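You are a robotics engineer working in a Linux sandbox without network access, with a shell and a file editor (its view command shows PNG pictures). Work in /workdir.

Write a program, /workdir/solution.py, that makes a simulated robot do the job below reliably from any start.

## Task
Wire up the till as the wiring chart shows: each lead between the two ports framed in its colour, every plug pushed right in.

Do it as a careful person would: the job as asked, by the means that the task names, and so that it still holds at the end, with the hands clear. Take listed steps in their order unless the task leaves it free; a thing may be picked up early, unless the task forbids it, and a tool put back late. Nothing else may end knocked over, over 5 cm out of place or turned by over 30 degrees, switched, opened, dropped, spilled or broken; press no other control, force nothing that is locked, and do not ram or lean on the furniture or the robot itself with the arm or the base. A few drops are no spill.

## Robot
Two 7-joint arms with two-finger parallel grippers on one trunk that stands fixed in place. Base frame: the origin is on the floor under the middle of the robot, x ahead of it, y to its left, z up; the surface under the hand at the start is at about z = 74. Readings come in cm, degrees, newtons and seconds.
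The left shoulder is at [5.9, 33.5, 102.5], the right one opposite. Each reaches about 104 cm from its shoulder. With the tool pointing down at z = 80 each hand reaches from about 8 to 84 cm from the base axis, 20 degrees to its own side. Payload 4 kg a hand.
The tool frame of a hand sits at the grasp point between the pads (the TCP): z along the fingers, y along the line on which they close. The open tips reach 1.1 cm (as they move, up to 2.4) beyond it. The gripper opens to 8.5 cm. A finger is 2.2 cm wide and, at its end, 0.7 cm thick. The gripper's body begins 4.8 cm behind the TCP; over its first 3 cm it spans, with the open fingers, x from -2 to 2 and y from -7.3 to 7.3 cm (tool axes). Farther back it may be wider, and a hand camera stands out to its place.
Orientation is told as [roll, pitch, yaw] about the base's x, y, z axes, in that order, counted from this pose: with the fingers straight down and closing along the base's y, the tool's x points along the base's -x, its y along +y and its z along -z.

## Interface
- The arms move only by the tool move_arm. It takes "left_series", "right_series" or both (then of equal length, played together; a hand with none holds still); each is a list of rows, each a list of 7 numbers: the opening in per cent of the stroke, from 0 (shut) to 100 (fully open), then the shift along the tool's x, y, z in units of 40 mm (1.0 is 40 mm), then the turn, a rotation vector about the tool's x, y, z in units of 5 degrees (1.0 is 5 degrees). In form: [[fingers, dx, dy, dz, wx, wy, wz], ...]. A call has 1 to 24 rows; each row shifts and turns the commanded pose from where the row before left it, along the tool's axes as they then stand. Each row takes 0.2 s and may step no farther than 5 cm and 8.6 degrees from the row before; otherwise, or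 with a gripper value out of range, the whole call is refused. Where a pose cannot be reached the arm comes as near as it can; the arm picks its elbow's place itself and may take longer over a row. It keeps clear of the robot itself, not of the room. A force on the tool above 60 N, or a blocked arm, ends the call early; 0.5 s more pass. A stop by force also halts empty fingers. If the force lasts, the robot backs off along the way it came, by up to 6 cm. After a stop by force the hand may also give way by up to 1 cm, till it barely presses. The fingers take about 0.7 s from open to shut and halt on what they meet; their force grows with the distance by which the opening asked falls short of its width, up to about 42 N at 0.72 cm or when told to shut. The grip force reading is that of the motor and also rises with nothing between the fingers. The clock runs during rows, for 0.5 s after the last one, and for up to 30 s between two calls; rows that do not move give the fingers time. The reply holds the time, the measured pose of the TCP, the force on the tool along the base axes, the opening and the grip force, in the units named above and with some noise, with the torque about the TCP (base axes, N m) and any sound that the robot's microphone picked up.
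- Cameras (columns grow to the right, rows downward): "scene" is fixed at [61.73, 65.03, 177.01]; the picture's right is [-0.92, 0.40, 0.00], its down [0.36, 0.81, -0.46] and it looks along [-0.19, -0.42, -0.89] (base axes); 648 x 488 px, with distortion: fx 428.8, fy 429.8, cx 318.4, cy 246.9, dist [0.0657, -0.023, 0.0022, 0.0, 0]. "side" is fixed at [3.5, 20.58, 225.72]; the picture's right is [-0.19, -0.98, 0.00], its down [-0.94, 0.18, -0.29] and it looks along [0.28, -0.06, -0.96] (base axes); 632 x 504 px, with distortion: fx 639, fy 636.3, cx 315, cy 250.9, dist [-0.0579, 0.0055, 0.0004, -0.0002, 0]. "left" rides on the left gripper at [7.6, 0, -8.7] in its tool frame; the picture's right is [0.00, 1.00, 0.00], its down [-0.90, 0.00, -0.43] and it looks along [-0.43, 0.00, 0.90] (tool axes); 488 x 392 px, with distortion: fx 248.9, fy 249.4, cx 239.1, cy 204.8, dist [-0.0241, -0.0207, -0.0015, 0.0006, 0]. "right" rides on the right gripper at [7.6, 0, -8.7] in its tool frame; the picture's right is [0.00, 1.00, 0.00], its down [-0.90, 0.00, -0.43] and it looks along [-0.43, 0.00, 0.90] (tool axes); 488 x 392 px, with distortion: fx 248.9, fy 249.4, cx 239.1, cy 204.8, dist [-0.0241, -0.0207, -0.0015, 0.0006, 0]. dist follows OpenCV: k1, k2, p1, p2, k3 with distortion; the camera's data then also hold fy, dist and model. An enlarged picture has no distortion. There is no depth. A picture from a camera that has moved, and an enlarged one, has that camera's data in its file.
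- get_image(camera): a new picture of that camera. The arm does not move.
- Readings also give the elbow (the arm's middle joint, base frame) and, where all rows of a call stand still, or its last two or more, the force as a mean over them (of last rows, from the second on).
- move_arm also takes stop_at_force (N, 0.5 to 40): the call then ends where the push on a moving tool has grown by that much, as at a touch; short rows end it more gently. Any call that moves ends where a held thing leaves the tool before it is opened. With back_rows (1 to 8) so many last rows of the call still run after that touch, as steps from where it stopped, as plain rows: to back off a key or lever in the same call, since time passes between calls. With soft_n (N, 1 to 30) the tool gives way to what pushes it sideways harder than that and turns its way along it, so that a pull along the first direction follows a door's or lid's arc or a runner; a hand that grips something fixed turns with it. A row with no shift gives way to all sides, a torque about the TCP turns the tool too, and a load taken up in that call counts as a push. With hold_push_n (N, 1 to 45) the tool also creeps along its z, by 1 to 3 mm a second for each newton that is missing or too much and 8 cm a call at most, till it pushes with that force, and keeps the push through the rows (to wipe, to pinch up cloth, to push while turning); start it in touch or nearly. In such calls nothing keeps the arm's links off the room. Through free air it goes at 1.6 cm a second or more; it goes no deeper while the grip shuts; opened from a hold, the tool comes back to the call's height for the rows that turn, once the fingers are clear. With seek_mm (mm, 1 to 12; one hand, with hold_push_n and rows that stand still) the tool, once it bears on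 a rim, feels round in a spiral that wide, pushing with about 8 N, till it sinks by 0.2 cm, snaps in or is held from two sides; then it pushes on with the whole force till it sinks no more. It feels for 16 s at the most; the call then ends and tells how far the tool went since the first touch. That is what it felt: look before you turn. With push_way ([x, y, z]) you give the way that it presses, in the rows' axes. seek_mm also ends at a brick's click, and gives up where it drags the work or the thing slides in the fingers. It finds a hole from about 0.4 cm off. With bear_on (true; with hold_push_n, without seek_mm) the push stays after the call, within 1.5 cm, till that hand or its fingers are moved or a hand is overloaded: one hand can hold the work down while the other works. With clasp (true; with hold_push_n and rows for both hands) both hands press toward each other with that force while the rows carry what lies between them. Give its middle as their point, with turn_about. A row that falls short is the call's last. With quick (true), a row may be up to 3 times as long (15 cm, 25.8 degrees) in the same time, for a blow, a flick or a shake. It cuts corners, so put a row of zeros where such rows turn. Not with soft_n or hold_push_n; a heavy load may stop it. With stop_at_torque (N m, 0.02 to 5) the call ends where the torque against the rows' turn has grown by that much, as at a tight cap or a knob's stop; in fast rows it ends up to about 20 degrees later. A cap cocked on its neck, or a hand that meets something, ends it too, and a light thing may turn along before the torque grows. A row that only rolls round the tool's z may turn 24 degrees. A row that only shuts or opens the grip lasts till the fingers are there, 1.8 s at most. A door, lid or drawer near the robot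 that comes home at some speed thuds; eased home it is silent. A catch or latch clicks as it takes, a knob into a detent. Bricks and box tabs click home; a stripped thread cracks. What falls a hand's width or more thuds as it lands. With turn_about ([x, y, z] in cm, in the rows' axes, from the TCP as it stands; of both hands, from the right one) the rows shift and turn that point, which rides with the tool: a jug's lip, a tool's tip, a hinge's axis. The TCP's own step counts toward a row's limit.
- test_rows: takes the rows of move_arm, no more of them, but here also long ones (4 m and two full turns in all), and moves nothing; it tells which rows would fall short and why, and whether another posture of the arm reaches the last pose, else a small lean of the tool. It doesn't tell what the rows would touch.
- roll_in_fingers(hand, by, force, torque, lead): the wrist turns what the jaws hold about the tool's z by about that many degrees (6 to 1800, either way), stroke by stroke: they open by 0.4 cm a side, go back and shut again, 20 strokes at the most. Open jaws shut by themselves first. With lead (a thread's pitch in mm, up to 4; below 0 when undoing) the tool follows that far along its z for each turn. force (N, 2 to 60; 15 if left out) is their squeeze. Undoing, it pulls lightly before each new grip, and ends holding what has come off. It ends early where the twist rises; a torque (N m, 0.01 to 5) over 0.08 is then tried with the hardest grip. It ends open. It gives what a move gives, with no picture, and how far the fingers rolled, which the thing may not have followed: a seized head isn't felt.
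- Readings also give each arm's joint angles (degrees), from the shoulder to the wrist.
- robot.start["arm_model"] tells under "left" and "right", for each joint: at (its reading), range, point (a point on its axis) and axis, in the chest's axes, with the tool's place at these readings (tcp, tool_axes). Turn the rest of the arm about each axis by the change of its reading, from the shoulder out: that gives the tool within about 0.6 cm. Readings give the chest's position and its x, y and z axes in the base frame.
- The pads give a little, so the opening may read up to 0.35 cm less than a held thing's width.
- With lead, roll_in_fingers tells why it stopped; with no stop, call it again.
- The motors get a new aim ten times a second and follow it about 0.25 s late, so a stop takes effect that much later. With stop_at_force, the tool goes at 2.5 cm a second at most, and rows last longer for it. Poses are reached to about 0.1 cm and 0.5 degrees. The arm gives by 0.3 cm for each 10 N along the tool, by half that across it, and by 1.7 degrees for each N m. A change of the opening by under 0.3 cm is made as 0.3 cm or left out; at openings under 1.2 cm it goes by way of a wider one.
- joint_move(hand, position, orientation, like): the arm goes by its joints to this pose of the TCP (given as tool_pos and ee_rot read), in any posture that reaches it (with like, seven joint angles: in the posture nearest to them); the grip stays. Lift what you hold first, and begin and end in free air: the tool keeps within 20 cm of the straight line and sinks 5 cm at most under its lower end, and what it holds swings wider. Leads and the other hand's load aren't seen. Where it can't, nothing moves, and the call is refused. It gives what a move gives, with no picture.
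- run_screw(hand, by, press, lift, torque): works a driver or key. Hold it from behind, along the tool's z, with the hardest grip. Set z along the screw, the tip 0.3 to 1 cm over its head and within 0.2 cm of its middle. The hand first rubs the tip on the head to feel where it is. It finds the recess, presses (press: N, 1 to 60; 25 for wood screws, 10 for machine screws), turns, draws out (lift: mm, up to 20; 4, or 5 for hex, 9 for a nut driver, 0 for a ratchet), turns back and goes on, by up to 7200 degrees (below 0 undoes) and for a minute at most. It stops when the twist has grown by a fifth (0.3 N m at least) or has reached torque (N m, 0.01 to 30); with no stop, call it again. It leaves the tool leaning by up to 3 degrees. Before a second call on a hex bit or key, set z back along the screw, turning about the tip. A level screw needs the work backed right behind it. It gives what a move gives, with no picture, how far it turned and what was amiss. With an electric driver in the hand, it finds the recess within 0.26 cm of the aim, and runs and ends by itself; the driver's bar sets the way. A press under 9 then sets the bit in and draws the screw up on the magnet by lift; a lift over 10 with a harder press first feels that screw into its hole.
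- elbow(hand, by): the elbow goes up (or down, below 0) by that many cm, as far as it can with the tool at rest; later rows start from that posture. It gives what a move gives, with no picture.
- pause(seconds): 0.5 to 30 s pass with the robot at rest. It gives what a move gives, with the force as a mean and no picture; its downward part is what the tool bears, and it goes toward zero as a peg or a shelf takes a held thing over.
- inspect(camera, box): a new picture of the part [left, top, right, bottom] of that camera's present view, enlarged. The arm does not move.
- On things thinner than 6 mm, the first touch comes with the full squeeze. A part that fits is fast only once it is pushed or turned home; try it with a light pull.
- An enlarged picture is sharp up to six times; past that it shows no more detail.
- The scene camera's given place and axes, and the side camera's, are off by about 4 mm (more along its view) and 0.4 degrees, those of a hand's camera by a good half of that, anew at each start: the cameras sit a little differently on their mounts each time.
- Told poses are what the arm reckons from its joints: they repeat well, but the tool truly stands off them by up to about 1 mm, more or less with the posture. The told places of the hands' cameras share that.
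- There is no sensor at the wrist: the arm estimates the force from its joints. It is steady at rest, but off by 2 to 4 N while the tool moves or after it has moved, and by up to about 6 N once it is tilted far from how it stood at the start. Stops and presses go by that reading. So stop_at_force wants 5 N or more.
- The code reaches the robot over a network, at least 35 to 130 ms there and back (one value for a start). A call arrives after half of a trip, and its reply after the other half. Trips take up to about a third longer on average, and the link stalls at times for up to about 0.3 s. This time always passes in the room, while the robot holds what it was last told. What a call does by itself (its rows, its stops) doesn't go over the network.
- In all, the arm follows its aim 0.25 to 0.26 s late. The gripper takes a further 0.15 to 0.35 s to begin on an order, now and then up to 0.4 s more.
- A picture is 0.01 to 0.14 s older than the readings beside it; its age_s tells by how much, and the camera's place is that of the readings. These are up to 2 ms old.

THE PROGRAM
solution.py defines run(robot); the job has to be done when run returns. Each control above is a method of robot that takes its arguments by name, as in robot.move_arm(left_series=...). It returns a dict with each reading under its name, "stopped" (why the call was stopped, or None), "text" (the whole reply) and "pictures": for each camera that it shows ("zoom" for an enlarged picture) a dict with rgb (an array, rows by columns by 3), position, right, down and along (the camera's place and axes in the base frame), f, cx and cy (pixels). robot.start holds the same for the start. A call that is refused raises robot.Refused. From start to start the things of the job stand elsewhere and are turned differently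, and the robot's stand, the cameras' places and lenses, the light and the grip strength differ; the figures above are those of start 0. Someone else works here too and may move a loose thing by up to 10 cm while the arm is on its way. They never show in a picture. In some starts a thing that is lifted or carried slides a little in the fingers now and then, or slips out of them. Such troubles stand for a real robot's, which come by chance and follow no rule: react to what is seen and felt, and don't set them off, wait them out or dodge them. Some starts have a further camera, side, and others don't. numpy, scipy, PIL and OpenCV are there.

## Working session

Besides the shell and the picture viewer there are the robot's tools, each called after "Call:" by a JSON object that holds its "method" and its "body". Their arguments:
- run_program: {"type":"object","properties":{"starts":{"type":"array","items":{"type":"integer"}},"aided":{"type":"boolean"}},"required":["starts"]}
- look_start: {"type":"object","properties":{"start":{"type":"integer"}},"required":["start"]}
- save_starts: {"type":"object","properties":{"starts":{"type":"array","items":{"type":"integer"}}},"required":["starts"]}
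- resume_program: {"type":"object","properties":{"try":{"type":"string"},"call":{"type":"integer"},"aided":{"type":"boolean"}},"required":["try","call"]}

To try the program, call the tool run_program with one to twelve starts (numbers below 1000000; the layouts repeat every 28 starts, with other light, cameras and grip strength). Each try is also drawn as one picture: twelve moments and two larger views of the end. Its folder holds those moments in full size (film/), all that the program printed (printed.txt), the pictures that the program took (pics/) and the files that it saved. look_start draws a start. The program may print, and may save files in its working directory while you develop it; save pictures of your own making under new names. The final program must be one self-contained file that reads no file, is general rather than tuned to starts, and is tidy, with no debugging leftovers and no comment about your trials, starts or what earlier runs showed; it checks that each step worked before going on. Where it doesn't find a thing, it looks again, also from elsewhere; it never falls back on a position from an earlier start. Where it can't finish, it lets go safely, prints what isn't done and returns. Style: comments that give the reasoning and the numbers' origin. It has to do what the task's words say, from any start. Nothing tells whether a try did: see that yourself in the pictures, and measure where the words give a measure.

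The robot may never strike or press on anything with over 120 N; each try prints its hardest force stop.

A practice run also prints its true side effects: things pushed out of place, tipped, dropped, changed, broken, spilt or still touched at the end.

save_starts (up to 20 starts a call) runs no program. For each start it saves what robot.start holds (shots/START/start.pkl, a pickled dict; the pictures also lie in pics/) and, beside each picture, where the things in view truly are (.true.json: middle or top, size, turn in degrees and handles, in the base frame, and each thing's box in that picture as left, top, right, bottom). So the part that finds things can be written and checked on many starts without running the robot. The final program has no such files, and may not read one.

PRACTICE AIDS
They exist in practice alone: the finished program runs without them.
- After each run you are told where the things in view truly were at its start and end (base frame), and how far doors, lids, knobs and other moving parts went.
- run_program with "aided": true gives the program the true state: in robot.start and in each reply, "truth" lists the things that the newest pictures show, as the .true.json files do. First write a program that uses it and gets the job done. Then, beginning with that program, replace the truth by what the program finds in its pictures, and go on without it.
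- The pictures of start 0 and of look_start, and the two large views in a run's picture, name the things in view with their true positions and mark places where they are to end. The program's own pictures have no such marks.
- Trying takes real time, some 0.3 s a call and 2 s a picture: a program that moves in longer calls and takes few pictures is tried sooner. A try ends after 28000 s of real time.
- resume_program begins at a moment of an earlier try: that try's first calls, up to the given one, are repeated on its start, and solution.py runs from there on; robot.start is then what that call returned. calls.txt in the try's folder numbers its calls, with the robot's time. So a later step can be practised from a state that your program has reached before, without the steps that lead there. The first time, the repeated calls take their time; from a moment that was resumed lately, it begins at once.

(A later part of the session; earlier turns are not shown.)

```bash
cd /workdir && cat src/c_bench.py
```

```text
# ---------------------------------------------------------------- the bench

# Leaning forward, the hand's body and camera keep clear of the devices while the fingers
# still cover most of a plug's side.
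PITCH = -12.0
TIP_REACH = 2.46  # of the finger tips beyond the TCP when nearly shut, felt on the table
GRIP_AT = 2.3     # from a plug's front to the middle of the pads
GRIPS = (GRIP_AT, 2.0, 2.6, 1.7)  # and the other places on its body that will do
SPARE = 0.8       # by which the fingers open wider than what they take
TABLE_DEPTH = 34  # before the devices' faces; the edge is some 3 cm farther


@dataclass(eq=False)
class Port:
    colour: str
    pose: np.ndarray
    first: np.ndarray         # its pose when it was first seen
    seated: bool = False      # a plug has been pushed at it and not been missed since
    confirmed: bool = False   # the last close look showed that plug right in
    lost: bool = False        # it wasn't where it was last seen
    drag_first: bool = False  # its plug couldn't be taken as it lay
    tries: int = 0


@dataclass(eq=False)
class Plug:
    colour: str
    pose: np.ndarray
    score: float
    cord: np.ndarray = None
    under: dict = None    # the leads that lie over its cord, as lying_over() tells them
    hidden: bool = False  # only its cord was seen


def grip_pose(plug, kind, pitch=PITCH, back=GRIP_AT):
    """The tool's pose for holding a level plug, the tips' lowest corner 0.12 cm short of its underside."""
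    lean = np.radians(pitch)
    rise = TIP_REACH * np.cos(lean) + PAD * abs(np.sin(lean)) + 0.12 - kind.height / 2
    return Tool.at(backed(plug, back - rise * np.tan(lean), rise)[:3], pitch, plug[5])


def carried(pose, before, after):
    """Where a thing gets to that rides with the tool."""
    turn = after.axes @ before.axes.T
    angles = Rotation.from_matrix(turn @ turned(*pose[3:])).as_euler('xyz', degrees=True)
    return np.r_[after.place + turn @ (pose[:3] - before.place), angles]


def level(pose, z):
    """The pose without its roll and pitch, at this height."""
    return np.r_[pose[:2], z, 0, 0, pose[5]]


@dataclass
class Hold:
    """A plug in the fingers: its pose, and the tool's at the same moment."""
    colour: str
    plug: np.ndarray
    tool: Tool

    def plug_at(self, tool):
        return carried(self.plug, self.tool, tool)

    def tool_for(self, plug):
        turn = turned(*plug[3:]) @ turned(*self.plug[3:]).T
        return Tool(plug[:3] + turn @ (self.tool.place - self.plug[:3]), turn @ self.tool.axes)


class Bench:
    """What is known of the devices and leads, and the choices that follow from it."""

    def __init__(self, face):
        self.face, self.middle = face, 0.0  # x of the row of ports, and y of its middle
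        self.ports = []
        self.plugs = []       # the loose ones
        self.overview = None  # the pictures in which they were found
        self.dice = np.random.default_rng(0)

    def mate(self, port):
        return next((other for other in self.ports if other.colour == port.colour and other is not port), port)

    def face_at(self, y):
        """The x of the nearest device's face."""
        places = np.array([port.pose[:2] for port in self.ports])
        return places[np.abs(np.asarray(y)[..., None] - places[:, 1]).argmin(-1), 0]

    def port_moved(self, port, pose):
        """Note a port's new pose. The till's ports move together; those of different devices are over 9 cm apart."""
        device = [port]
        for member in device:
            device += [other for other in self.ports
                       if other not in device and np.linalg.norm(other.first[:2] - member.first[:2]) < 1.3 * PORT_PITCH]
        for member in device:
            aside = PORT_PITCH * round((member.first[1] - port.first[1]) / PORT_PITCH)
            member.pose, member.lost = np.r_[placed(pose, [0, aside, 0]), pose[3:]], False

    def has_room(self, tool, gap):
        """Whether the hand can come down to this pose past the devices and the seated plugs.

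        Each port stands for a block as wide and high as the printer, which is the largest device;
        the two screens rise to 25 cm, set back from the faces.
        """
        points = tool.place + hand_outline(gap) @ tool.axes.T
        for port in self.ports:
            ahead, aside, up = ((points - port.pose[:3]) @ turned(*port.pose[3:])).T
            top = np.where(ahead > 2.0, 25.0, 12.0) - PORT_HEIGHT
            if np.any((ahead > -0.6) & (np.abs(aside) < 6.5) & (up < top)):
                return False
            if port.seated and np.any((ahead > -BODY - SLEEVE - 2.0) & (np.abs(aside) < 1.4) & (up < 1.3)):
                return False
        return True

    def doubtful(self, port):
        """Whether the overview shows no plug where one is taken to be seated, or one where none is."""
        kind = KINDS[port.colour]
        body = placed(port.pose, flat((-1.0, -1.8, -2.6), (-0.25 * kind.width, 0, 0.25 * kind.width)))
        shown = self.overview.amount([port.colour], body).mean()
        return self.overview.sees(body).all() and (shown < 0.45 if port.seated else shown > 0.7)

    def far_end(self, colour, pose, table):
        """A lead's other plug, placed by tracing the cord from the one at this pose; None if too little shows."""
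        cord = trace_cord(self.overview, colour, pose, table)[::-1]
        if len(cord) * CORD_STEP < CORD_LENGTH / 2:
            return None
        end = backed(np.r_[cord[0, :2], table + KINDS[colour].height / 2, 0, 0, yaw_of(cord[0] - cord[2])], -BODY - SLEEVE)
        return Plug(colour, end, 0.0, cord, lying_over(self.overview, colour, end, cord), hidden=True)

    # ------------------------------------------------------------ which plug next

    def other_end(self, plug, port):
        """The pose of the lead's other plug, as far as it is known."""
        loose = [other.pose for other in self.plugs if other.colour == plug.colour and other is not plug]
        return loose[0] if loose else self.mate(port).pose

    def hooks(self, plug):
        """The leads that a plug is caught under, each with how far along the cord it lies on top.

        Lifted from there, the plug would wind the two leads round each other. Leads wired side
        by side have slack enough for that. With 8 cm or more between their ports they would pull
        each other tight, and haul the devices along. The cord's far half is the other plug's affair.
        """
        spans = {colour: [port.first[1] for port in self.ports if port.colour == colour] for colour in KINDS}
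        own, near = spans[plug.colour], 0.58 * CORD_LENGTH
        return {colour: lengths[lengths < near].max() for colour, lengths in plug.under.items()
                if spans[colour] and lengths.min() < near
                and max(min(spans[colour]) - max(own), min(own) - max(spans[colour])) > 8.0}

    def grips(self, plug):
        """The leans and places on the body at which the hand has room to take a plug."""
        kind = KINDS[plug.colour]
        rivals = [placed(other.pose, flat(np.linspace(-BODY, 0.5, 8), (0,))) for other in self.plugs if other is not plug]

        def lands_free(back):
            """The middle of an open finger is 1 cm out from the plug's side, and its bevel nudges a neighbour 0.2 cm."""
            fingers = placed(plug.pose, flat((-back - 0.9, -back, 0.9 - back), (-kind.width / 2 - 1, kind.width / 2 + 1)))
            return all(np.linalg.norm(fingers[:, None] - rival, axis=2).min() > 1.2 for rival in rivals)

        return [(pitch, back) for pitch in (PITCH, -4.0, -20.0) for back in GRIPS
                if lands_free(back) and self.has_room(grip_pose(plug.pose, kind, pitch, back), kind.width + SPARE)]

    def anchored(self, colours):
        """Whether any of these leads has a plug in. One that hasn't would follow a dragged cord."""
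        return any(port.seated and port.colour in colours for port in self.ports)

    def awkward(self, plug, port):
        """Whether a plug is better dragged by its cord first. Where five drags haven't freed it, it is lifted."""
        hooked = self.anchored(self.hooks(plug)) and port.tries <= 5
        return plug.hidden or port.drag_first or hooked or not self.grips(plug)

    def pairs(self):
        """Each loose plug with its port, so that no lead gets a loop.

        A wired lead's cord turns clockwise from its right plug, so the loose plug from which it
        does that goes to the right port. Where little of the cord shows, the plugs' places decide.
        """
        for colour in KINDS:
            plugs = sorted((plug for plug in self.plugs if plug.colour == colour),
                           key=lambda plug: plug.pose[1] + 0.1 * turning(plug.cord))
            ports = [port for port in self.ports if port.colour == colour and not port.seated]
            if len(plugs) == 1 and turning(plugs[0].cord) > 0:
                ports.reverse()
            yield from zip(plugs, ports)

    def cost(self, plug, port):
        """How much trouble it is likely to make to seat this plug next."""
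        kind, end, mate = KINDS[plug.colour], self.other_end(plug, port), self.mate(port)
        # Carried past the lead's other plug, it would lay a loop that rolls that plug on its side.
        loop = (port.pose[1] - end[1]) * np.sign(port.pose[1] - mate.pose[1]) < 4.0
        # Loose leads that are in the way will be gone once they are wired, so they go first.
        loose = [colour for colour in other_than(plug.colour) if any(other.colour == colour for other in self.plugs)]
        caught = any(colour in loose for colour in self.hooks(plug))
        # A carry also pulls at the lead's other plug, which is better drawn free first.
        tugged = any(self.hooks(other) for other in self.plugs if other.colour == plug.colour and other is not plug)
        crowded = min(crowding(self.overview, loose, plug.pose, finger_room(back, kind.width)) for back in GRIPS) > CROWDED
        under = sum(colour in loose for colour in plug.under)
        # The cord will run out from both plugs in a bow, and bury the plugs that lie under that.
        span = np.linalg.norm(port.pose[:2] - end[:2])
        bulge = 4 + 0.58 * np.sqrt(max(CORD_LENGTH ** 2 - span ** 2, 0))
        knots = [backed(pose, by)[:2] for pose, by in ((port.pose, 4), (port.pose, bulge), (end, bulge), (end, 4))]
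        t = np.linspace(0, 0.75, 30)[:, None]
        bow = np.r_[[port.pose[:2]], np.c_[(1 - t) ** 3, 3 * t * (1 - t) ** 2, 3 * t * t * (1 - t), t ** 3] @ knots]
        buried = sum(np.clip(2.5 - 0.5 * np.linalg.norm(bow - backed(other.pose, 2)[:2], axis=1).min(), 0, 1)
                     for other in self.plugs if other.colour != plug.colour)
        # A lead that goes far sweeps others along unless they are seated by then.
        way = abs(plug.pose[1] + end[1] - port.pose[1] - mate.pose[1]) / 2
        return (20 * loop + 12 * caught + 6 * tugged + 4 * (crowded or plug.hidden) + 2 * buried + 1.5 * under
                + 0.1 * way + 0.5 * self.awkward(plug, port) - mate.seated + 2 * max(port.tries - 2, 0))

    # ------------------------------------------------------------ where to put an awkward plug

    def clearance(self, plug):
        """A function of points that tells how far they lie from the other leads."""
        x, y = np.mgrid[self.face - TABLE_DEPTH - 6:self.face + 4:0.2, self.middle - 60:self.middle + 64:0.2]
        points = np.stack([x, y, 0 * x + plug.pose[2]], -1)
        taken = (self.overview.amount(other_than(plug.colour), points) > 0.5) | ~self.overview.sees(points)
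        # Specks shorter than 1 cm of cord are sheen or grain.
        blobs = ndimage.label(taken, np.ones((3, 3)))[0]
        field = 0.2 * ndimage.distance_transform_edt(~taken | (np.bincount(blobs.ravel())[blobs] < 10))
        return lambda places: read(field, (places[..., 1::-1] - [y[0, 0], x[0, 0]]) / 0.2)

    def unhandy(self, plug, port, spot, clearance):
        """How badly a plug would lie at this pose."""
        room = clearance(placed(spot, flat(np.linspace(-BODY - 1.5, 1, 5), (0,)))).min()
        beside = (spot[1] - self.other_end(plug, port)[1]) * np.sign(port.pose[1] - self.mate(port).pose[1])
        off, yaw = self.face_at(spot[1]) - spot[0], abs(wrapped(spot[5]))
        # The hand needs 7 cm before a face, and reaches best beyond x = 38 and within 50 degrees of ahead.
        cramped = max(7 - off, 0) + 0.4 * max(38 - spot[0], 0) + 0.05 * max(yaw - 50, 0)
        # What has failed before is not to be done again in just the same way.
        chance = 0.4 * max(port.tries - 2, 0) * self.dice.random()
        return (1.5 * max(3.5 - room, 0) + 0.4 * np.clip(6 - beside, 0, 10) + cramped + chance
                + 0.05 * abs(spot[1] - port.pose[1]) + 0.005 * yaw)

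    def spots(self, plug, port):
        """Poses in which to lay a held plug down, the best first."""
        clearance, end = self.clearance(plug), self.other_end(plug, port)
        spots = [np.array([self.face_at(y) - off, y, plug.pose[2], 0, 0, yaw]) for off in np.arange(8, 25, 2)
                 for y in port.pose[1] + np.arange(-24, 25, 2) for yaw in (0, -25, 25)]
        # The cord takes some 14 cm to turn round behind its plugs.
        spots = [spot for spot in spots if np.linalg.norm(spot[:2] - end[:2]) < CORD_LENGTH - 14]
        return sorted(spots, key=lambda spot: self.unhandy(plug, port, spot, clearance))

    def best_drag(self, plug, port, index, pinch, turns, clearance):
        """The cost and the goal of the best straight drag from one point of a cord, at one of these turns.

        The plug follows along its cord, and then along the way that the fingers went.
        """
        mate, hooked = self.mate(port), max(self.hooks(plug).values(), default=None)
        slack = ((len(plug.cord) if plug.hidden else CORD_LENGTH / CORD_STEP) - index) * CORD_STEP
        best = np.inf, None
        for turn, far in product(turns, range(5, 27, 2)):
            goal = backed(pinch + [0, 0, 0, 0, 0, turn], far)
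            # The rest of the cord leaves the fingers and its plug straight, for 4 cm or so.
            taut = np.linalg.norm(backed(goal, 4)[:2] - backed(self.other_end(plug, port), 8)[:2]) + 9 - slack
            on_table = self.face - TABLE_DEPTH < goal[0] < self.face - 6 and abs(goal[1] - self.middle) < 50
            if not on_table or (taut > 0 and mate.seated):
                continue
            trail = np.r_[[plug.pose[:2]], plug.cord[:index + 1, :2], [goal[:2]]]
            lengths = np.r_[0, np.cumsum(np.linalg.norm(np.diff(trail, axis=0), axis=1))]
            front, rear = np.transpose([np.interp([far, far + BODY + 2], lengths, column) for column in trail.T])
            spot = np.r_[front, plug.pose[2], 0, 0, yaw_of(front - rear)]
            raked = np.sum(clearance(np.linspace(pinch[:2], goal[:2], far)) < 1.2)
            caught = 0 if hooked is None else np.clip(hooked + BODY + SLEEVE + 3 - far, 0, 16)
            cost = (self.unhandy(plug, port, spot, clearance) + 0.6 * raked + 0.7 * caught + 0.2 * max(taut, 0)
                    + 0.4 * max(34 - goal[0], 0) + 0.04 * far + (0.01 if hooked is None else 0.03) * abs(turn))
            if cost < best[0]:
                best = cost, goal
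        return best

    def drags(self, plug, port):
        """Ways to draw a plug out by its cord, the best first: the pose at which to pinch, and its goal."""
        clearance, drags = self.clearance(plug), []
        hooked = max(self.hooks(plug).values(), default=-np.inf)
        for index in range(4, min(len(plug.cord) - 3, int(34 / CORD_STEP)), 3):
            run = plug.cord[index - 3] - plug.cord[index + 3]
            pinch = np.r_[plug.cord[index], 0, 0, yaw_of(run)]
            if pinch[0] < self.face - TABLE_DEPTH:
                continue
            crowd = max(crowding(self.overview, other_than(plug.colour), pinch, finger_room(back, CORD))
                        for back in (-0.5, 0.5))
            bend = 6 * CORD_STEP - np.linalg.norm(run[:2])
            # The nearer to the plug, the better it follows; but a hook has to be on the plug's side of the fingers.
            length = index * CORD_STEP
            place = 60 * crowd + 5 * bend + 0.08 * length + 10 * (length < hooked + 2)
            for turns in ((-70, -55, -40), (-25, -12, 0, 12, 25), (40, 55, 70)):
                cost, goal = self.best_drag(plug, port, index, pinch, turns, clearance)
                if goal is not None:
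                    drags.append((place + cost, pinch, goal))
        return [drag[1:] for drag in sorted(drags, key=lambda drag: drag[0])]
```

```bash
cd /workdir && sed -n 1,330p src/d_job.py
```

```text
# ---------------------------------------------------------------- the job

STAND_OFF = 3.5  # from here the socket shows between the fingers, just over the plug's tip
TRAVEL = 15.0    # height of the TCP over the table at which the fingers clear the devices' fronts
MOST_TRIES = 14  # for one port
MOST_ROUNDS = 60


def first_guess_of_faces(hands):
    """The x at which the light table gives way to the dark devices, straight before each camera."""
    edges = []
    for hand in hands:
        view = View(hand.lens)
        x, y = np.meshgrid(np.arange(40.0, 85.0, 0.5), view.origin[1] + np.arange(-8.0, 8.0))
        light = read(view.rgb[..., 0], view.project(np.stack([x, y, 0 * x + hand.table], -1)))
        dark = ndimage.maximum_filter1d(light, 5, axis=1) < 0.5 * hand.white[0]
        edges += [x[0, row.argmax()] - 1.0 for row in dark if row.any()]
    return float(np.median(edges)) if edges else 60.0


class Job:
    def __init__(self, robot):
        self.hands = [Hand(robot, 'right'), Hand(robot, 'left')]
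        self.bench = Bench(first_guess_of_faces(self.hands))

    # ------------------------------------------------------------ getting about

    def hands_for(self, y):
        """Both hands, the one on this side first."""
        return self.hands if y < 0 else self.hands[::-1]

    def make_room(self, hand, *ys):
        """Keep the other hand 28 cm off these places: each is 15 cm wide, and the forearms splay."""
        other = self.hands[1 - self.hands.index(hand)]
        y = max(ys, key=lambda y: y * other.side)
        if (other.tool.place[1] - y) * other.side < 28:
            self.travel(other, self.lookout(other, np.clip(y + other.side * 30, -58, 58)))

    def path_to(self, hand, target):
        """Up, across and down, so that the fingers pass over everything."""
        if np.linalg.norm((target.place - hand.aim.place)[:2]) < 2.0 and np.linalg.norm(hand.aim.turn_to(target)) < 20:
            return [target]
        high = hand.table + TRAVEL
        return [tool.at_height(high) for tool in (hand.aim, target) if tool.place[2] < high] + [target]

    def travel(self, hand, target):
        """Bring an empty hand to a pose in free air, by way of its home posture if need be."""
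        if not hand.reaches(*self.path_to(hand, target)):
            self.go_home(hand)
        path = self.path_to(hand, target)
        if target.place[2] < hand.table + TRAVEL:
            hand.move(*path[:-1])
            hand.feel(target)
        else:
            hand.move(*path, rest=1)

    def go_home(self, hand):
        """The home pose is 30 cm over the table, higher than the till's screen."""
        home = Tool.at([45, hand.side * 24, hand.table + 32], 0, 0)
        if hand.tool.place[2] < home.place[2] - 6:
            try:
                hand.move(hand.aim.at_height(home.place[2] - 4))
            except Trouble:
                if hand.tool.place[2] < hand.table + 20:
                    raise
        if not hand.swing(home, HOME_JOINTS):
            hand.move(home)

    def lookout(self, hand, y, ahead=0.0):
        """A pose from which the camera looks down on the whole depth of table before the devices."""
        middle = self.bench.face - TABLE_DEPTH / 2 + 1
        camera = np.array([np.clip(middle + ahead, 34, 52), y, hand.table + 44])
        # The part of the picture that the fingers leave free is centred 8 degrees off the tool's z.
        tool = Tool.at(camera, 8.0 - np.degrees(np.arctan2(middle - camera[0], 44)), 0)
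        return tool.shifted(-tool.axes @ hand.mount)

    # ------------------------------------------------------------ finding the ports

    def check_camera(self, hand):
        """Measure where the camera really sits, with bare table behind the finger tips."""
        hand.open_to(STROKE * CHECK_OPENING / 100)
        for y, pitch in ((22, 15), (28, 20), (16, 25), (34, 10)):
            self.travel(hand, Tool.at([max(self.bench.face - 14, 38), hand.side * y, hand.table + 18], pitch, 0))
            view = hand.zoom(hand.tool.place + 1.3 * hand.tool.axes[:, 2], 3)
            error = camera_error(view, view.tool.pose(), hand.gap)
            note('camera', hand.name, error, view=view)
            if error is not None:
                hand.mount_error = error
                return

    def ports_near(self, hand, x, y, half_width, known):
        """The ports that show round (x, y) from 30 cm off, but for the `known` ones: colour and pose of each."""
        self.make_room(hand, y)
        self.travel(hand, Tool.at([max(x - 9.5, 41), y, hand.table + 20.5], -15, 0))
        view = hand.look()
        found, tried = [], 0
        for pose, _ in find_frames(view, hand.table, hand.white, (x - 9, x + 7), (y - half_width, y + half_width)):
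            # The keys and the top edges of the devices line up behind the ports, and score less.
            if any(abs(pose[1] - port.pose[1]) < 3.5 for port in known + found):
                continue
            view = hand.zoom(pose[:3], 5)
            pose, share = fit_port(view, pose, None, (1, 1, 0.5, 0, 0, 10), search=(0.9, 0.6))
            colour = frame_colour(view, pose, hand.white)
            note('port', colour, pose, share, view=view)
            if share > 0.75 and sum(port.colour == colour for port in known + found) < 2:
                found.append(Port(colour, pose, pose))
            tried += 1
            if tried == 8 or len(known + found) == 2 * len(KINDS):
                break
        return found

    def find_ports(self):
        """Look along the row of devices, and again from other places till all ten ports are known."""
        bench = self.bench
        for ahead, out in ((0, 24), (0, 10), (0, 38), (7, 24), (-7, 24), (7, 10), (-7, 10), (7, 38), (-7, 38)):
            for hand in self.hands:
                if len(bench.ports) < 2 * len(KINDS):
                    with suppress(Trouble):
                        bench.ports += self.ports_near(hand, bench.face + ahead, hand.side * out - 2, 26, bench.ports)
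        bench.ports.sort(key=lambda port: port.pose[1])
        if bench.ports:
            bench.face, _, height = np.median([port.pose[:3] for port in bench.ports], axis=0)
            bench.middle = (bench.ports[0].pose[1] + bench.ports[-1].pose[1]) / 2
            for hand in self.hands:
                hand.table = height - PORT_HEIGHT
        note('table', self.hands[0].table, 'face', bench.face, bench.middle)

    def find_again(self, port):
        """Look for a port whose device has moved: by its frame or, where a plug hides that, by the plug."""
        mate, port.lost = self.bench.mate(port), False
        for ahead, aside in ((0, 0), (0, 7), (0, -7), (-8, 0)):
            guess = port.pose + [ahead, aside, 0, 0, 0, 0]
            hand = self.hands_for(guess[1])[0]
            found = [other.pose for other in self.ports_near(hand, *guess[:2], 13, [mate]) if other.colour == port.colour]
            if not found:
                plugs = standing_plugs(hand.sight(backed(guess, 3)[:3], 1.5), port.colour, hand.white, guess, 12)
                found = [pose for pose in plugs if abs(pose[1] - mate.pose[1]) > 3.5]
            note('find again', port.colour, found)
            if found:
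                self.bench.port_moved(port, level(found[0], port.pose[2]))
                return
        port.tries += 4
        mate.tries += 4
        raise Trouble(f'a {port.colour} port is not to be found')

    def gauge_table(self, hand):
        """Take the table's height from a port seen as closely as when plugging in.

        A frame's size gives its distance to about 0.03 cm from there, and to 0.2 cm from afar.
        """
        ports = sorted(self.bench.ports, key=lambda port: abs(port.pose[1] - self.bench.middle - hand.side * 14))
        for port in ports[:3]:
            kind = KINDS[port.colour]
            self.make_room(hand, port.pose[1])
            self.travel(hand, grip_pose(backed(port.pose, STAND_OFF + 1, 1.5), kind))
            view = hand.zoom(port.pose[:3], 4)
            pose, share = fit_port(view, port.pose, kind, (1, 1, 1, 0, 0, 3))
            note('gauge', hand.name, pose, share, view=view)
            if share > 0.8:
                hand.table = pose[2] - PORT_HEIGHT
                return

    # ------------------------------------------------------------ finding the plugs

    def plugs_in(self, hand, sight, places, colour):
        """The loose plugs of one colour that a picture shows at these places."""
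        places = places[places[:, 0] < self.bench.face_at(places[:, 1]) + 0.5]
        # A seated plug seems to lie where the line of sight through it meets the table.
        origin = sight.view.origin
        for port in self.bench.ports:
            if port.seated and port.colour == colour:
                body = backed(port.pose, BODY / 2 + 0.3)[:3]
                seems = origin + (body - origin) * (origin[2] - hand.table - 0.6) / (origin[2] - body[2])
                places = places[np.linalg.norm(places - seems[:2], axis=1) > 2.6]
        return [Plug(colour, pose, score) for pose, score in find_plugs(sight, colour, hand.table, places)]

    def survey(self):
        """Find the loose plugs and trace their cords, looking from more places while some are missing."""
        bench = self.bench
        wanted = {colour: sum(port.colour == colour and not port.seated for port in bench.ports) for colour in KINDS}
        places = np.mgrid[bench.face - TABLE_DEPTH - 2:bench.face + 4:0.15,
                          bench.middle - 58:bench.middle + 62:0.15].reshape(2, -1).T
        sights, seen = [], []
        for out, ahead in ((24, 0), (42, 0), (10, -6), (28, 8)):
            for hand in self.hands:
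                y = bench.middle + hand.side * out
                with suppress(Trouble):
                    self.make_room(hand, y)
                    self.travel(hand, self.lookout(hand, y, ahead))
                    sights.append(hand.sight([bench.face - TABLE_DEPTH, y, hand.table], 1.5))
                    seen += [plug for colour in KINDS if wanted[colour]
                             for plug in self.plugs_in(hand, sights[-1], places, colour)]
            bench.plugs = []
            for plug in sorted(seen, key=lambda plug: -plug.score):
                alike = [other for other in bench.plugs if other.colour == plug.colour]
                if len(alike) < wanted[plug.colour] and all(
                        np.linalg.norm(backed(other.pose, BODY / 2)[:2] - backed(plug.pose, BODY / 2)[:2]) > 1.7
                        for other in alike):
                    bench.plugs.append(plug)
            if len(bench.plugs) == sum(wanted.values()):
                break
        if not sights:
            raise Trouble('neither hand got to where it can see the table')
        bench.overview, table = Overview(sights), self.hands[0].table
        for plug in bench.plugs:
            plug.cord = trace_cord(bench.overview, plug.colour, plug.pose, table)
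            plug.under = lying_over(bench.overview, plug.colour, plug.pose, plug.cord)
        for colour in KINDS:
            ends = [plug.pose for plug in bench.plugs if plug.colour == colour]
            ends += [port.pose for port in bench.ports if port.colour == colour and port.seated]
            if len(ends) == 1 and wanted[colour]:
                bench.plugs += filter(None, [bench.far_end(colour, ends[0], table)])
        note_survey(bench)

    # ------------------------------------------------------------ taking a plug

    def carry_path(self, hand, plug, grip, goal):
        """The way of the tool from its grip on a lying plug to a goal.

        It begins backward, out from under what may hang over the tip. Then it goes high, so that
        half the cord hangs in the air instead of raking over the other leads.
        """
        out = grip.shifted(3.5 * UP - 2.5 * heading(plug[5]))
        if out.place[0] < 34 or not self.bench.has_room(out, 2.0):
            out = grip.shifted(3.5 * UP)
        return [out, out.at_height(hand.table + TRAVEL), goal.at_height(hand.table + TRAVEL), goal]

    def plan(self, plug, port):
        """A hand and a lean with which a plug is in reach, and whether its port is so too; or None."""
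        kind = KINDS[plug.colour]
        for whole_way, hand in product((True, False), self.hands_for(plug.pose[1] + port.pose[1])):
            self.make_room(hand, plug.pose[1], port.pose[1])
            for pitch in dict.fromkeys(pitch for pitch, _ in self.bench.grips(plug)):
                grip, ready, seat = (grip_pose(pose, kind, pitch)
                                     for pose in (plug.pose, backed(port.pose, STAND_OFF), backed(port.pose, -1)))
                onward = self.carry_path(hand, plug.pose, grip, ready) + [seat]
                if hand.reaches(*self.path_to(hand, grip.shifted(7 * UP)), grip, *(onward if whole_way else onward[:2])):
                    return hand, pitch, whole_way
        return None

    def way_in(self, sight, plug, pitch):
        """Where on its body to take a plug, and how far aside to come down as a wedge (None: no need); or None.

        Shut fingers get down past a cord that hangs over the plug, and sweep it aside as they open.
        """
        kind, ways = KINDS[plug.colour], []
        for back in (back for lean, back in self.bench.grips(plug) if lean == pitch):
            crowd = close_crowding(sight, plug.colour, plug.pose, finger_room(back, kind.width), kind.width)
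            if crowd < CROWDED / 3:
                return back, None
            for aside in np.arange(-2.4, 2.5, 0.6):
                entry = grip_pose(plug.pose, kind, pitch, back).shifted(aside * heading(plug.pose[5] + 90) + UP)
                if (close_crowding(sight, plug.colour, plug.pose, wedge_room(back, aside), kind.width) < CROWDED / 3
                        and self.bench.has_room(entry, 0.0)):
                    ways.append((20 * crowd + 0.3 * abs(aside) + 0.3 * abs(back - GRIP_AT), back, aside))
        return min(ways)[1:] if ways else None

    def close_look(self, hand, plug, pitch):
        """Hover over a plug and correct its pose. Returns the way in to it, or None."""
        kind = KINDS[plug.colour]
        hand.open_to(kind.width + SPARE)
        for _ in range(3):
            self.travel(hand, grip_pose(plug.pose, kind, pitch).shifted(7 * UP))
            sight = hand.sight(backed(plug.pose, BODY)[:3], 1.8)
            near = backed(plug.pose, BODY / 2)[:2] + np.mgrid[-3:3:0.1, -3:3:0.1].reshape(2, -1).T
            plugs = self.plugs_in(hand, sight, near, plug.colour)
            if not plugs:
                note('close: none', view=sight.view)
                if sight.amount([plug.colour], placed(plug.pose, flat(np.linspace(-BODY, 0, 12), (0,)))).mean() > 0.25:
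                    return None
                raise Trouble(f'the {plug.colour} plug is not where it was')
            pose, share = fit_plug(sight, plug.colour, plugs[0].pose, (1, 1, 0, 0, 0, 10))
            moved, turn = np.linalg.norm(pose[:2] - plug.pose[:2]), abs(wrapped(pose[5] - plug.pose[5]))
            note('close', plug.colour, pose, share, 'moved', moved, turn, [round(close_crowding(sight, plug.colour, pose, finger_room(back, kind.width), kind.width), 3) for back in GRIPS], view=sight.view)
            if turn > 60 or share < 0.35:
                return None
            plug.pose = pose
            if moved < 1.5 and turn < 15:
                return self.way_in(sight, plug, pitch)
        return None

    def see_held(self, hand, colour, pose):
        """A picture of the plug in the fingers and of what lies ahead of it, and the plug's pose in it."""
        sight = hand.sight(placed(pose, [-0.7, 0.0, 0.5]), 2.7)
        pose = carried(pose, hand.tool, sight.view.tool)
        pose = backed(pose, -front_edge(sight, colour, pose))
        return sight, fit_plug(sight, colour, pose, (0.7, 0.5, 0, 0, 0, 0.3), (0.25, 0.1))[0]

    def close_on(self, hand, grip):
        """Come down on something and shut the fingers. The last 0.4 cm may be onto a cord, which gives way."""
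        hand.feel(grip.shifted(0.4 * UP))
        hand.move(grip, step=0.5, rest=1)
        hand.open_to(0)

    def grasp(self, hand, colour, pose, pitch=PITCH, back=GRIP_AT, aside=None):
        """Take a plug from above, and note where it sits in the fingers."""
        kind = KINDS[colour]
        grip = grip_pose(pose, kind, pitch, back)
        if aside is not None:
            over = grip.shifted((kind.height + 0.15) * UP)
            entry = over.shifted(aside * heading(pose[5] + 90))
            hand.open_to(0)
            hand.feel(entry.at_height(hand.aim.place[2]), entry, over)
            hand.open_to(kind.width + SPARE)
        self.close_on(hand, grip)
        # The pads square the plug up and centre it.
        closing = hand.tool.axes[:, 1]
        centred = np.r_[pose[:3] - ((pose[:3] - hand.tool.place) @ closing) * closing, 0, 0, yaw_of(closing) - 90]
        sight, seen = self.see_held(hand, colour, centred)
        note('grasp', colour, back, aside, 'gap', hand.gap, hand.force, 'dz', (hand.tool.place - grip.place)[2], (seen - centred)[:3] @ turned(*centred[3:]), 'covered %.3f' % covered(sight, colour, seen, back), view=sight.view)
        if abs(hand.gap - kind.width) > 0.15 or covered(sight, colour, seen, back) > 0.2:
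            raise Trouble(f'the fingers did not close on the {colour} plug alone')
        return Hold(colour, seen, sight.view.tool)

    def let_go(self, hand, width):
        """Take the load off the arm, open and rise straight up."""
        hand.ease()
        hand.open_to(width + SPARE)
        hand.move(hand.aim.shifted(6 * UP), step=1.5)

    def carry(self, hand, hold, path):
        """Take a held plug along a path; where its cord catches, put it back where it lay."""
        try:
            hand.feel(*path)
        except Trouble:
            if not hand.slipped:
                hand.feel(hold.tool.at_height(hand.aim.place[2]), hold.tool.shifted(0.5 * UP))
            raise
```

```bash
cd /workdir && sed -n 331,642p src/d_job.py; cat src/z_dev.py; cat t9.py
```

```text
    # ------------------------------------------------------------ moving a plug to a better place

    def lay_down(self, hand, hold, plug, port):
        """Lay a held plug on clear table, from where it can be taken anew."""
        high = hand.table + TRAVEL - 3
        for spot in self.bench.spots(plug, port)[:90:3]:
            down = hold.tool_for(spot).shifted(0.1 * UP)
            path = [hand.aim.at_height(high), down.at_height(high), down]
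            self.make_room(hand, down.place[1])
            if self.bench.has_room(down, 3.0) and hand.reaches(*path):
                note('lay down', spot)
                self.carry(hand, hold, path)
                return
        hand.feel(hand.aim.at_height(high), hold.tool.at_height(high), hold.tool.shifted(0.5 * UP))

    def drag_path(self, hand, pinch, goal, flip):
        """The grip on a cord and the way on from there, low enough for the plug to slide out under other cords.

        Upright, the whole of each finger tip gets down to the cord. Raised by 0.8 cm, the tips
        pass over the cords that lie on the table.
        """
        grip, end = (Tool.at(np.r_[pose[:2], hand.table + TIP_REACH + 0.03], 0, pose[5] + flip) for pose in (pinch, goal))
        under_way = Tool(0.6 * grip.place + 0.4 * end.place, end.axes)
        return [grip] + [tool.shifted(0.8 * UP) for tool in (grip, under_way, end)] + [end.shifted(0.3 * UP)]

    def plan_drag(self, pinch, goal):
        """A hand that can make this drag and its turn against the cord, which is round; or None."""
        flips = sorted((0, 180), key=lambda flip: abs(wrapped(pinch[5] + flip - 30)))
        for hand, flip in product(self.hands_for(pinch[1]), flips):
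            path = self.drag_path(hand, pinch, goal, flip)
            if all(self.bench.has_room(tool, CORD + SPARE) for tool in path):
                self.make_room(hand, pinch[1], goal[1])
                if hand.reaches(*self.path_to(hand, path[0].shifted(7 * UP)), *path):
                    return hand, flip
        return None

    def drag(self, plug, port):
        """Draw a plug out into the open by its cord; False if that can be taken nowhere."""
        note('== drag', plug.colour, plug.pose, 'hidden', plug.hidden, 'hooks', self.bench.hooks(plug), 'grips', len(self.bench.grips(plug)), 'first', port.drag_first)
        port.drag_first, crowded = False, []
        for pinch, goal in self.bench.drags(plug, port)[:30]:
            if any(np.linalg.norm(pinch[:2] - other[:2]) < 2.0 for other in crowded):
                continue
            plan = self.plan_drag(pinch, goal)
            if plan is None:
                continue
            hand, flip = plan
            hand.open_to(CORD + SPARE)
            self.travel(hand, self.drag_path(hand, pinch, goal, flip)[0].shifted(7 * UP))
            sight = hand.sight(pinch[:3], 1.8)
            found = find_cord(sight, plug.colour, pinch)
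            note('pinch', hand.name, flip, pinch, found, 'goal', goal, found is not None and close_crowding(sight, plug.colour, found, finger_room(0, CORD), CORD), view=sight.view)
            if found is None or close_crowding(sight, plug.colour, found, finger_room(0, CORD), CORD) > CROWDED:
                crowded.append(pinch)
                continue
            grip, *onward = self.drag_path(hand, found, goal, flip)
            hand.move(grip.shifted(7 * UP))
            try:
                self.close_on(hand, grip)
                note('pinched', hand.gap, hand.force)
                # The pads give, so a cord reads about 0.3 cm.
                if not 0.15 < hand.gap < 0.5:
                    raise Trouble(f'the fingers did not close on the {plug.colour} cord alone')
                hand.feel(*onward)
            finally:
                self.let_go(hand, CORD)
            return True
        return False

    # ------------------------------------------------------------ plugging in

    def line_up(self, hand, hold, port):
        """From the stand-off, see where the plug now sits in the fingers and measure the port; False if it isn't there."""
        sight, seen = self.see_held(hand, hold.colour, hold.plug_at(hand.tool))
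        expected = hold.plug_at(sight.view.tool)
        hold.plug = backed(hold.plug, (expected - seen)[:3] @ heading(expected[5]))
        note('held', hand.gap, 'slid', (seen - expected)[:3] @ turned(*expected[3:]), truth_of(expected, hold.colour), view=sight.view)
        prior = level(port.pose, hand.table + PORT_HEIGHT)
        pose, share = fit_port(sight.view, prior, KINDS[hold.colour], (1, 1, 0, 0, 0, 3), part=0.55, search=(1.2, 0.7))
        note('gap port', pose - prior, share, view=sight.view)
        if share > 0.55:
            self.bench.port_moved(port, pose)
        return share > 0.55

    def push(self, hand, hold, port):
        """Push the plug at the port in small steps; tells whether it 'snapped', 'missed' or 'jammed'.

        The arm gives by 0.6 cm for each 10 N and counts as blocked near 40 N, so none of that may
        go into friction: the hand yields to what presses it sideways, and rocks a stiff plug.
        """
        kind, way = KINDS[hold.colour], heading(port.pose[5])
        rest, target, yielded = hand.force, hand.aim.shifted(0.6 * way), np.zeros(3)
        rocks, force, depth = [3, 3, 0, 0, -3, -3, -3, -3, 0, 3, 3, 0], 0.0, -kind.tip
        log = []
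        with suppress(Trouble):
            while True:
                hand.move(target, step=0.2, loaded=True)
                load, lag = hand.force - rest, (hand.aim.place - hand.tool.place) @ way
                force, depth = -load @ way, (hold.plug_at(hand.tool)[:3] - port.pose[:3]) @ way
                log.append('%.2f/%.0f,%.0f,%.0f(%.2f %.2f %.0f)' % (depth, force, load[1], load[2], *((hold.plug_at(hand.tool)[:3] - port.pose[:3]) @ turned(*port.pose[3:]))[1:], hold.plug_at(hand.tool)[4]))
                # A loose device slides back to its rail first. A tip that has missed stands on the face.
                if 'snap' in hand.heard or not rocks or depth > 6.0 or (force > 14 and depth < -0.65 * kind.tip - 0.1):
                    break
                sideways = (load + force * way) * (force > 10)
                step = np.clip(yielded + 0.03 * (sideways - np.clip(sideways, -3, 3)), -0.5, 0.5) - yielded
                yielded += step
                target = hand.aim.shifted(step + 0.3 * way * (force < 35 and lag < 2.3))
                if force > 27 or lag > 2.3:
                    target = hold.tool_for(hold.plug_at(target) + [0, 0, 0, 0, rocks.pop(0), 0])
        note('push', ' '.join(log), hand.heard, yielded, hand.gap)
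        if hand.slipped:
            raise Trouble(f'the {hold.colour} plug slipped out of the fingers')
        snapped = 'snap' in hand.heard
        # The face is now at the plug's front, or else at its catch or at the end of its tip.
        moved = depth - 0.1 if snapped else depth + 0.7
        if moved > 0.15:
            self.bench.port_moved(port, backed(port.pose, -moved))
        hand.ease()
        return 'snapped' if snapped else 'missed' if force < 22 else 'jammed'

    def plug_in(self, hand, hold, port):
        """From the stand-off, push a held plug into its port; if it misses, a little higher and then lower.

        A jam may have tilted the plug in the fingers, so after one it has to be taken anew.
        """
        port.lost = not self.line_up(hand, hold, port)
        for lift in (0.0, 0.12, -0.12):
            if port.lost:
                return
            start = hold.tool_for(backed(port.pose, KINDS[hold.colour].tip + 0.3, lift))
            port.seated = True
            hand.move(start, step=0.8, rest=1)
            hand.settle(start, 0.04)
            outcome = self.push(hand, hold, port)
            if outcome == 'snapped':
                return
            hand.feel(hand.aim.shifted(-1.5 * heading(port.pose[5])), hold.tool_for(backed(port.pose, STAND_OFF)))
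            # If the port isn't to be seen now, its device has come along on the plug.
            port.seated = port.lost = not self.line_up(hand, hold, port)
            if outcome == 'jammed':
                return

    def connect(self, plug, port):
        """Seat a plug, or else lay it down in a better place; False if it can't be taken as it lies."""
        plan = None if plug.hidden else self.plan(plug, port)
        note('==', plug.colour, plan and (plan[0].name, *plan[1:]), plug.pose, port.pose)
        if plan is None:
            return False
        hand, pitch, whole_way = plan
        way_in = self.close_look(hand, plug, pitch)
        if way_in is None:
            return False
        try:
            try:
                hold = self.grasp(hand, plug.colour, plug.pose, pitch, *way_in)
                path = self.carry_path(hand, hold.plug, hand.aim, hold.tool_for(backed(port.pose, STAND_OFF)))
                self.carry(hand, hold, path if whole_way else path[:1])
            except Trouble:
                port.drag_first = not hand.slipped
                raise
            if whole_way:
                self.plug_in(hand, hold, port)
            if not port.seated:
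                self.lay_down(hand, hold, plug, port)
        finally:
            self.let_go(hand, KINDS[plug.colour].width)
        if port.seated:
            self.check(port, hand)
        return True

    # ------------------------------------------------------------ checking

    def plug_in_port(self, hand, port):
        """The pose of the plug that stands in a port, or None."""
        kind = KINDS[port.colour]
        for _ in range(4):
            self.make_room(hand, port.pose[1])
            self.travel(hand, grip_pose(port.pose, kind).shifted(6 * UP))
            sight = hand.sight(backed(port.pose, 1.0)[:3], 3)
            prior = level(port.pose, hand.table + PORT_HEIGHT)
            # A plug is easier to find than the frame that it half hides, so the frame is sought from it.
            plugs = [fit_plug(sight, port.colour, pose, (1, 1, 0, 0, 0, 10))[0]
                     for pose in standing_plugs(sight, port.colour, hand.white, prior, 3)]
            frames = [fit_port(sight.view, pose, None, (1, 1, 0, 0, 0, 5), search=(1.4, 0.9)) for pose in plugs + [prior]]
            pose, share = max(frames, key=lambda found: found[1])
            note('seat port', len(plugs), pose - prior, share, view=sight.view)
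            if share < 0.55:
                self.find_again(port)
                continue
            self.bench.port_moved(port, pose)
            if np.linalg.norm(pose[:2] - prior[:2]) < 1.5 and abs(pose[5] - prior[5]) < 12:
                # A round plug can roll in its socket.
                fits = [fit_plug(sight, port.colour, backed(pose + [0, 0, 0, roll, 0, 0], out), (1, 0.2, 0, 0, 0, 3))
                        for out in (0.0, 0.7) for roll in ((0, 15, -15, 30, -30, 45) if kind.round else (0,))]
                plug, share = max(fits, key=lambda found: found[1])
                note('seat plug', plug - pose, share, view=sight.view)
                near = np.linalg.norm(plug[:2] - pose[:2]) < kind.tip + 0.2
                return level(plug, plug[2]) if share > 0.5 and near else None
        port.tries += 4
        raise Trouble(f'the {port.colour} port does not show clearly')

    def check(self, port, hand=None):
        """See that a port's plug is right in and its device in its place, and set that right by the plug."""
        hand, kind = hand or self.hands_for(port.pose[1])[0], KINDS[port.colour]
        port.confirmed = False
        hand.open_to(kind.width + SPARE)
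        for mend in (True, True, False):
            plug = self.plug_in_port(hand, port)
            port.seated = plug is not None
            # The catch takes about 0.5 cm short of home, and the picture is good to 0.15 cm.
            short = port.seated and (port.pose - plug)[:3] @ heading(port.pose[5]) > 0.25
            # Sliding back to the rail makes up to 3 cm.
            astray = np.linalg.norm(port.pose[:2] - port.first[:2]) > 4.0 or abs(port.pose[5] - port.first[5]) > 20
            port.confirmed = port.seated and not short
            if not (mend and port.seated and (short or astray)):
                return
            note('== mend', port.colour, short, astray)
            try:
                hold = self.grasp(hand, port.colour, plug)
                if short:
                    self.push(hand, hold, port)
                else:
                    with suppress(Trouble):
                        hand.move(hold.tool_for(level(port.first, plug[2])), step=0.5, loaded=True, stop_at_force=20.0)
                    self.bench.port_moved(port, level(hold.plug_at(hand.tool), port.pose[2]))
            finally:
                self.let_go(hand, kind.width)

    # ------------------------------------------------------------ the whole job

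    def step(self):
        """Look at the table and deal with one plug; False if there is none to deal with."""
        bench = self.bench
        hopeful = [port for port in bench.ports if port.tries < MOST_TRIES]
        for port in hopeful:
            if port.lost:
                self.find_again(port)
        self.survey()
        # A seated plug that has moved with its device must not pass for a loose one.
        doubtful = [port for port in hopeful if bench.doubtful(port)]
        for port in doubtful:
            note('== doubtful', port.colour, port.pose, port.seated)
            self.check(port)
        if doubtful:
            self.survey()
        pairs = [(plug, port) for plug, port in bench.pairs() if port in hopeful]
        if not pairs:
            return False
        note('costs', ' '.join('%s%.0f:%.1f%s' % (p.colour[0], p.pose[1], bench.cost(p, q), ''.join(c[0] for c in p.under)) for p, q in pairs))
        plug, port = min(pairs, key=lambda pair: bench.cost(*pair))
        port.tries += 1
        if FORCE_DRAG and port.tries == 1: port.drag_first = True
        actions = (self.drag, self.connect) if bench.awkward(plug, port) else (self.connect, self.drag)
        if not any(action(plug, port) for action in actions):
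            # A plug that hangs in the air or in a knot may still come down by a pull from farther along.
            end = bench.far_end(plug.colour, bench.other_end(plug, port), self.hands[0].table)
            if end and not plug.hidden:
                self.drag(end, port)
        return True

    def prepare(self):
        """Get the cameras' errors, the ports and the table's height; each has a usable default."""
        for action in (self.go_home, self.check_camera):
            for hand in self.hands:
                with suppress(Trouble):
                    action(hand)
        self.find_ports()
        for hand in self.hands:
            with suppress(Trouble):
                self.gauge_table(hand)

    def wire(self):
        """Seat plug after plug and then look at them all once more, till three rounds have got nowhere."""
        ports, idle = self.bench.ports, 0
        for _ in range(MOST_ROUNDS):
            save_state(self)
            if all(port.seated for port in ports):
                for port in ports:
                    with suppress(Trouble):
                        self.check(port)
                if all(port.confirmed for port in ports):
                    return
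                idle += 1
            else:
                try:
                    idle += not self.step()
                except Trouble as trouble:
                    note('TROUBLE', trouble)
            if idle == 3:
                return

    def withdraw(self):
        for hand in self.hands:
            with suppress(Trouble):
                self.travel(hand, self.lookout(hand, self.bench.middle + hand.side * 24))

    def undone(self):
        """What isn't done, in words."""
        ports = self.bench.ports
        return ([f'a {colour} port was not found' for colour in KINDS if sum(port.colour == colour for port in ports) < 2]
                + [f'no plug was seen right in at the {port.colour} port at y = {port.pose[1]:.0f}'
                   for port in ports if not port.confirmed])


def run(robot):
    job = Job(robot)
    job.prepare()
    job.wire()
    job.withdraw()
    undone = job.undone()
    print('Not done: ' + '; '.join(undone) + '.' if undone else 'All ten plugs were seen to be right in.')


# ---- development only
_log = open('log.txt', 'w'); _n = [0]; _calls = [0]
np.set_printoptions(precision=2, suppress=True, linewidth=200)
_fit = fit
def fit(view, pose, slack, outline, locate, reaches):
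    last = []
    def spy(p):
        last[:] = outline(p); return last
    pose, seen = _fit(view, pose, slack, spy, locate, reaches)
    P = placed(pose, last[0])
    view.dbg = view.project(P) + last[1] * (last[2] * view.scale(P))[:, None], seen
    return pose, seen
def note(*a, view=None):
    tag = ''
    if view is not None:
        _n[0] += 1; tag = ' #%d' % _n[0]
        im = np.clip(view.rgb, 0, 255).astype(np.uint8).copy()
        for p, ok in zip(*getattr(view, 'dbg', ((), ()))):
            cv2.circle(im, (int(round(p[0])), int(round(p[1]))), 1, (0, 255, 255) if ok else (255, 0, 255), -1)
        cv2.imwrite('n%03d.jpg' % _n[0], im[..., ::-1])
    print('[%d]' % _calls[0], *['%.2f' % x if isinstance(x, (float, np.floating)) else x for x in a], tag, file=_log, flush=True)
_run = run
class _Spy:
    def __init__(s, r): s._r = r
    def __getattr__(s, k):
        v = getattr(s._r, k)
        if k in ('start', 'Refused'): return v
        def f(**kw):
            _calls[0] += 1
            r = v(**kw)
            t = r.get('text', '')
            if r.get('truth'): _truth[0] = r['truth']
            if 'heard' in t or r.get('stopped'): note('   ~', k, r.get('stopped'), [l for l in t.splitlines() if l.startswith('heard')])
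            return r
        return f
def run(robot):
    try:
        _run(_Spy(robot))
        for c in ('right', 'left'): robot.get_image(camera=c)
    except Exception:
        import traceback; note(traceback.format_exc()); raise
FORCE_DRAG = False
MOST_ROUNDS = 36
RESUME = None
_truth = [None]
def truth_of(pose, colour):
    ts = [t for t in _truth[0] or [] if t['name'].startswith(colour + ' plug')]
    if not ts: return ''
    mid = backed(pose, (BODY + SLEEVE - KINDS[colour].tip) / 2)[:3]
    t = min(ts, key=lambda t: np.linalg.norm(np.array(t['centre']) - mid))
    return 'truth %s tilt %s yaw %.1f' % ((np.array(t['centre']) - mid) @ turned(*pose[3:]), t.get('tilt'), wrapped(t['yaw'] + 90 - pose[5]))
def save_state(job):
    import pickle
    b = job.bench
    pickle.dump(dict(face=b.face, middle=b.middle, ports=[vars(p) for p in b.ports],
                     hands=[dict(mount_error=h.mount_error, table=h.table, white=h.white, opening=h.opening, mount=h.mount, mount_axes=h.mount_axes,
                                 lens={k: v for k, v in h.lens.items() if k != 'rgb'}) for h in job.hands]),
                open('state%04d.pkl' % _calls[0], 'wb'))
if RESUME:
    import pickle
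    import base64; _state = pickle.loads(base64.b64decode(RESUME))
    def _init(self, robot):
        class R:
            def __getattr__(s, k): return getattr(robot, k)
        r = R()
        r.start = dict(robot.start, pictures={n: dict(h['lens'], rgb=np.full((392, 488, 3), 150, np.uint8)) for n, h in zip(('right', 'left'), _state['hands'])})
        globals()['table_colour'] = lambda *a: None
        self.hands = [Hand(r, 'right'), Hand(r, 'left')]
        for h, d in zip(self.hands, _state['hands']):
            vars(h).update({k: v for k, v in d.items() if k != 'lens'})
        self.bench = Bench(_state['face']); self.bench.middle = _state['middle']
        self.bench.ports = [Port(**p) for p in _state['ports']]
    Job.__init__ = _init
    Job.prepare = lambda self: None
def note_survey(bench):
    ims = []
    for s in bench.overview.sights[:2]:
        im = np.clip(s.view.rgb, 0, 255).astype(np.uint8).copy()
        for p in bench.plugs:
            for q in s.view.project(p.cord)[::2]: cv2.circle(im, (int(round(q[0])), int(round(q[1]))), 0, (0, 0, 0), -1)
            cv2.circle(im, tuple(int(x) for x in s.view.project(p.pose[:3])), 3, (255, 0, 255), 1)
        ims.append(im[:350])
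    class V: rgb = np.concatenate(ims, 1)
    note('survey', len(bench.overview.sights), ' '.join('%s(%.0f,%.0f,%.0f|%.1f|%.0f)' % (p.colour[0], *p.pose[[0, 1, 5]], p.score, len(p.cord) * .5)
                            for p in sorted(bench.plugs, key=lambda p: p.pose[1])), view=V)
import sys,pickle,numpy as np,cv2,time
for f in 'a_vision b_hand c_bench d_job'.split(): exec(open(f'src/{f}.py').read())
np.set_printoptions(precision=1,suppress=True,linewidth=200)
def dipped(pose, kind, by):
    edge = [-ROUNDING, 0, kind.height / 2 - ROUNDING]
    angles = pose[3:] + [0, by, 0]
    return np.r_[placed(pose, edge) - turned(*angles) @ edge, angles]

def held_pitch(sight, colour, pose):
    view, along = sight.view, np.arange(-5.4, -3.1, 0.02)
    rows = sight.amount([colour], placed(pose, flat(along, np.arange(-0.56, 0.57, 0.02)))).reshape(len(along), -1)
    widths = 0.02 * np.clip(rows / (LV * rows.max(1, keepdims=True) + 0.05) - 0.5, 0, 1).sum(1)
    span = np.arange(-0.24, FW, 0.02)
    step = 0.13 * np.clip(span / 0.1 + 0.5, 0, 1) + 0.25 * np.maximum(span, 0)
    windows = np.lib.stride_tricks.sliding_window_view(widths, len(span))
    misses = (windows - step).std(1) + 0.5 * np.maximum(np.abs(windows[:, 0] - CORD) - 0.07, 0)
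    end = placed(pose, [along[misses.argmin()] - span[0], 0, 0])
    pitches = np.arange(-30, 31)
    ends = [view.project(placed(dipped(pose, KINDS[colour], pitch), [-BODY - SLEEVE, 0, -0.07]))[1] for pitch in pitches]
    return np.interp(view.project(end)[1], ends, pitches), misses.min(), widths
if __name__ == '__main__':
 D=[d for d in pickle.load(open('/tmp/held.pkl','rb')) if d['kind']=='held']
 for d in D:
    S=Sight(View(d['pic']),d['white']); c=d['colour']; pose=d['pose']
    pose=backed(pose,-front_edge(S,c,pose)); d['pose']=fit_plug(S,c,pose,(0.7,0.5,0,0,0,0.3),(0.25,0.1))[0]
    S.masks={c:S.masks[c]}; S.view.rgb=d['pic']['rgb']; d['S']=S
 for LV,FW in ((0.5,0.11),(0.3,0.11),(0.3,0.21)):
  R=[]
  for d in D:
    th,err,w=held_pitch(d['S'],d['colour'],d['pose'])
    R.append(dict(d,pic=None,th=th,err=err,w=w))
  for c in KINDS:
    v=np.array([(r['th'],r['err']) for r in R if r['colour']==c])
    print(c,len(v),np.percentile(v[:,0],[2,10,25,50,75,90,98]),'err',np.percentile(v[:,1]*100,[50,90,98]), 'level',np.percentile([r['th'] for r in R if r['colour']==c and r['tilt']==0],[0,10,50,90,100]))
  print(' '.join('%s%d:%.1f(%.0f)'%(r['colour'][0],-r['tilt'],r['th'],r['err']*100) for r in sorted(R,key=lambda r:r['tilt'] or 0) if r['tilt'] and abs(r['tilt'])>2))
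  print(' '.join('%s#%d%s:%.1f(%.0f)'%(r['run'][2:].replace('_start','/'),r['n'],r['colour'][0],r['th'],r['err']*100) for r in R if not r['tilt'] and abs(r['th'])>4 and r['run']!='021_start21'))
```

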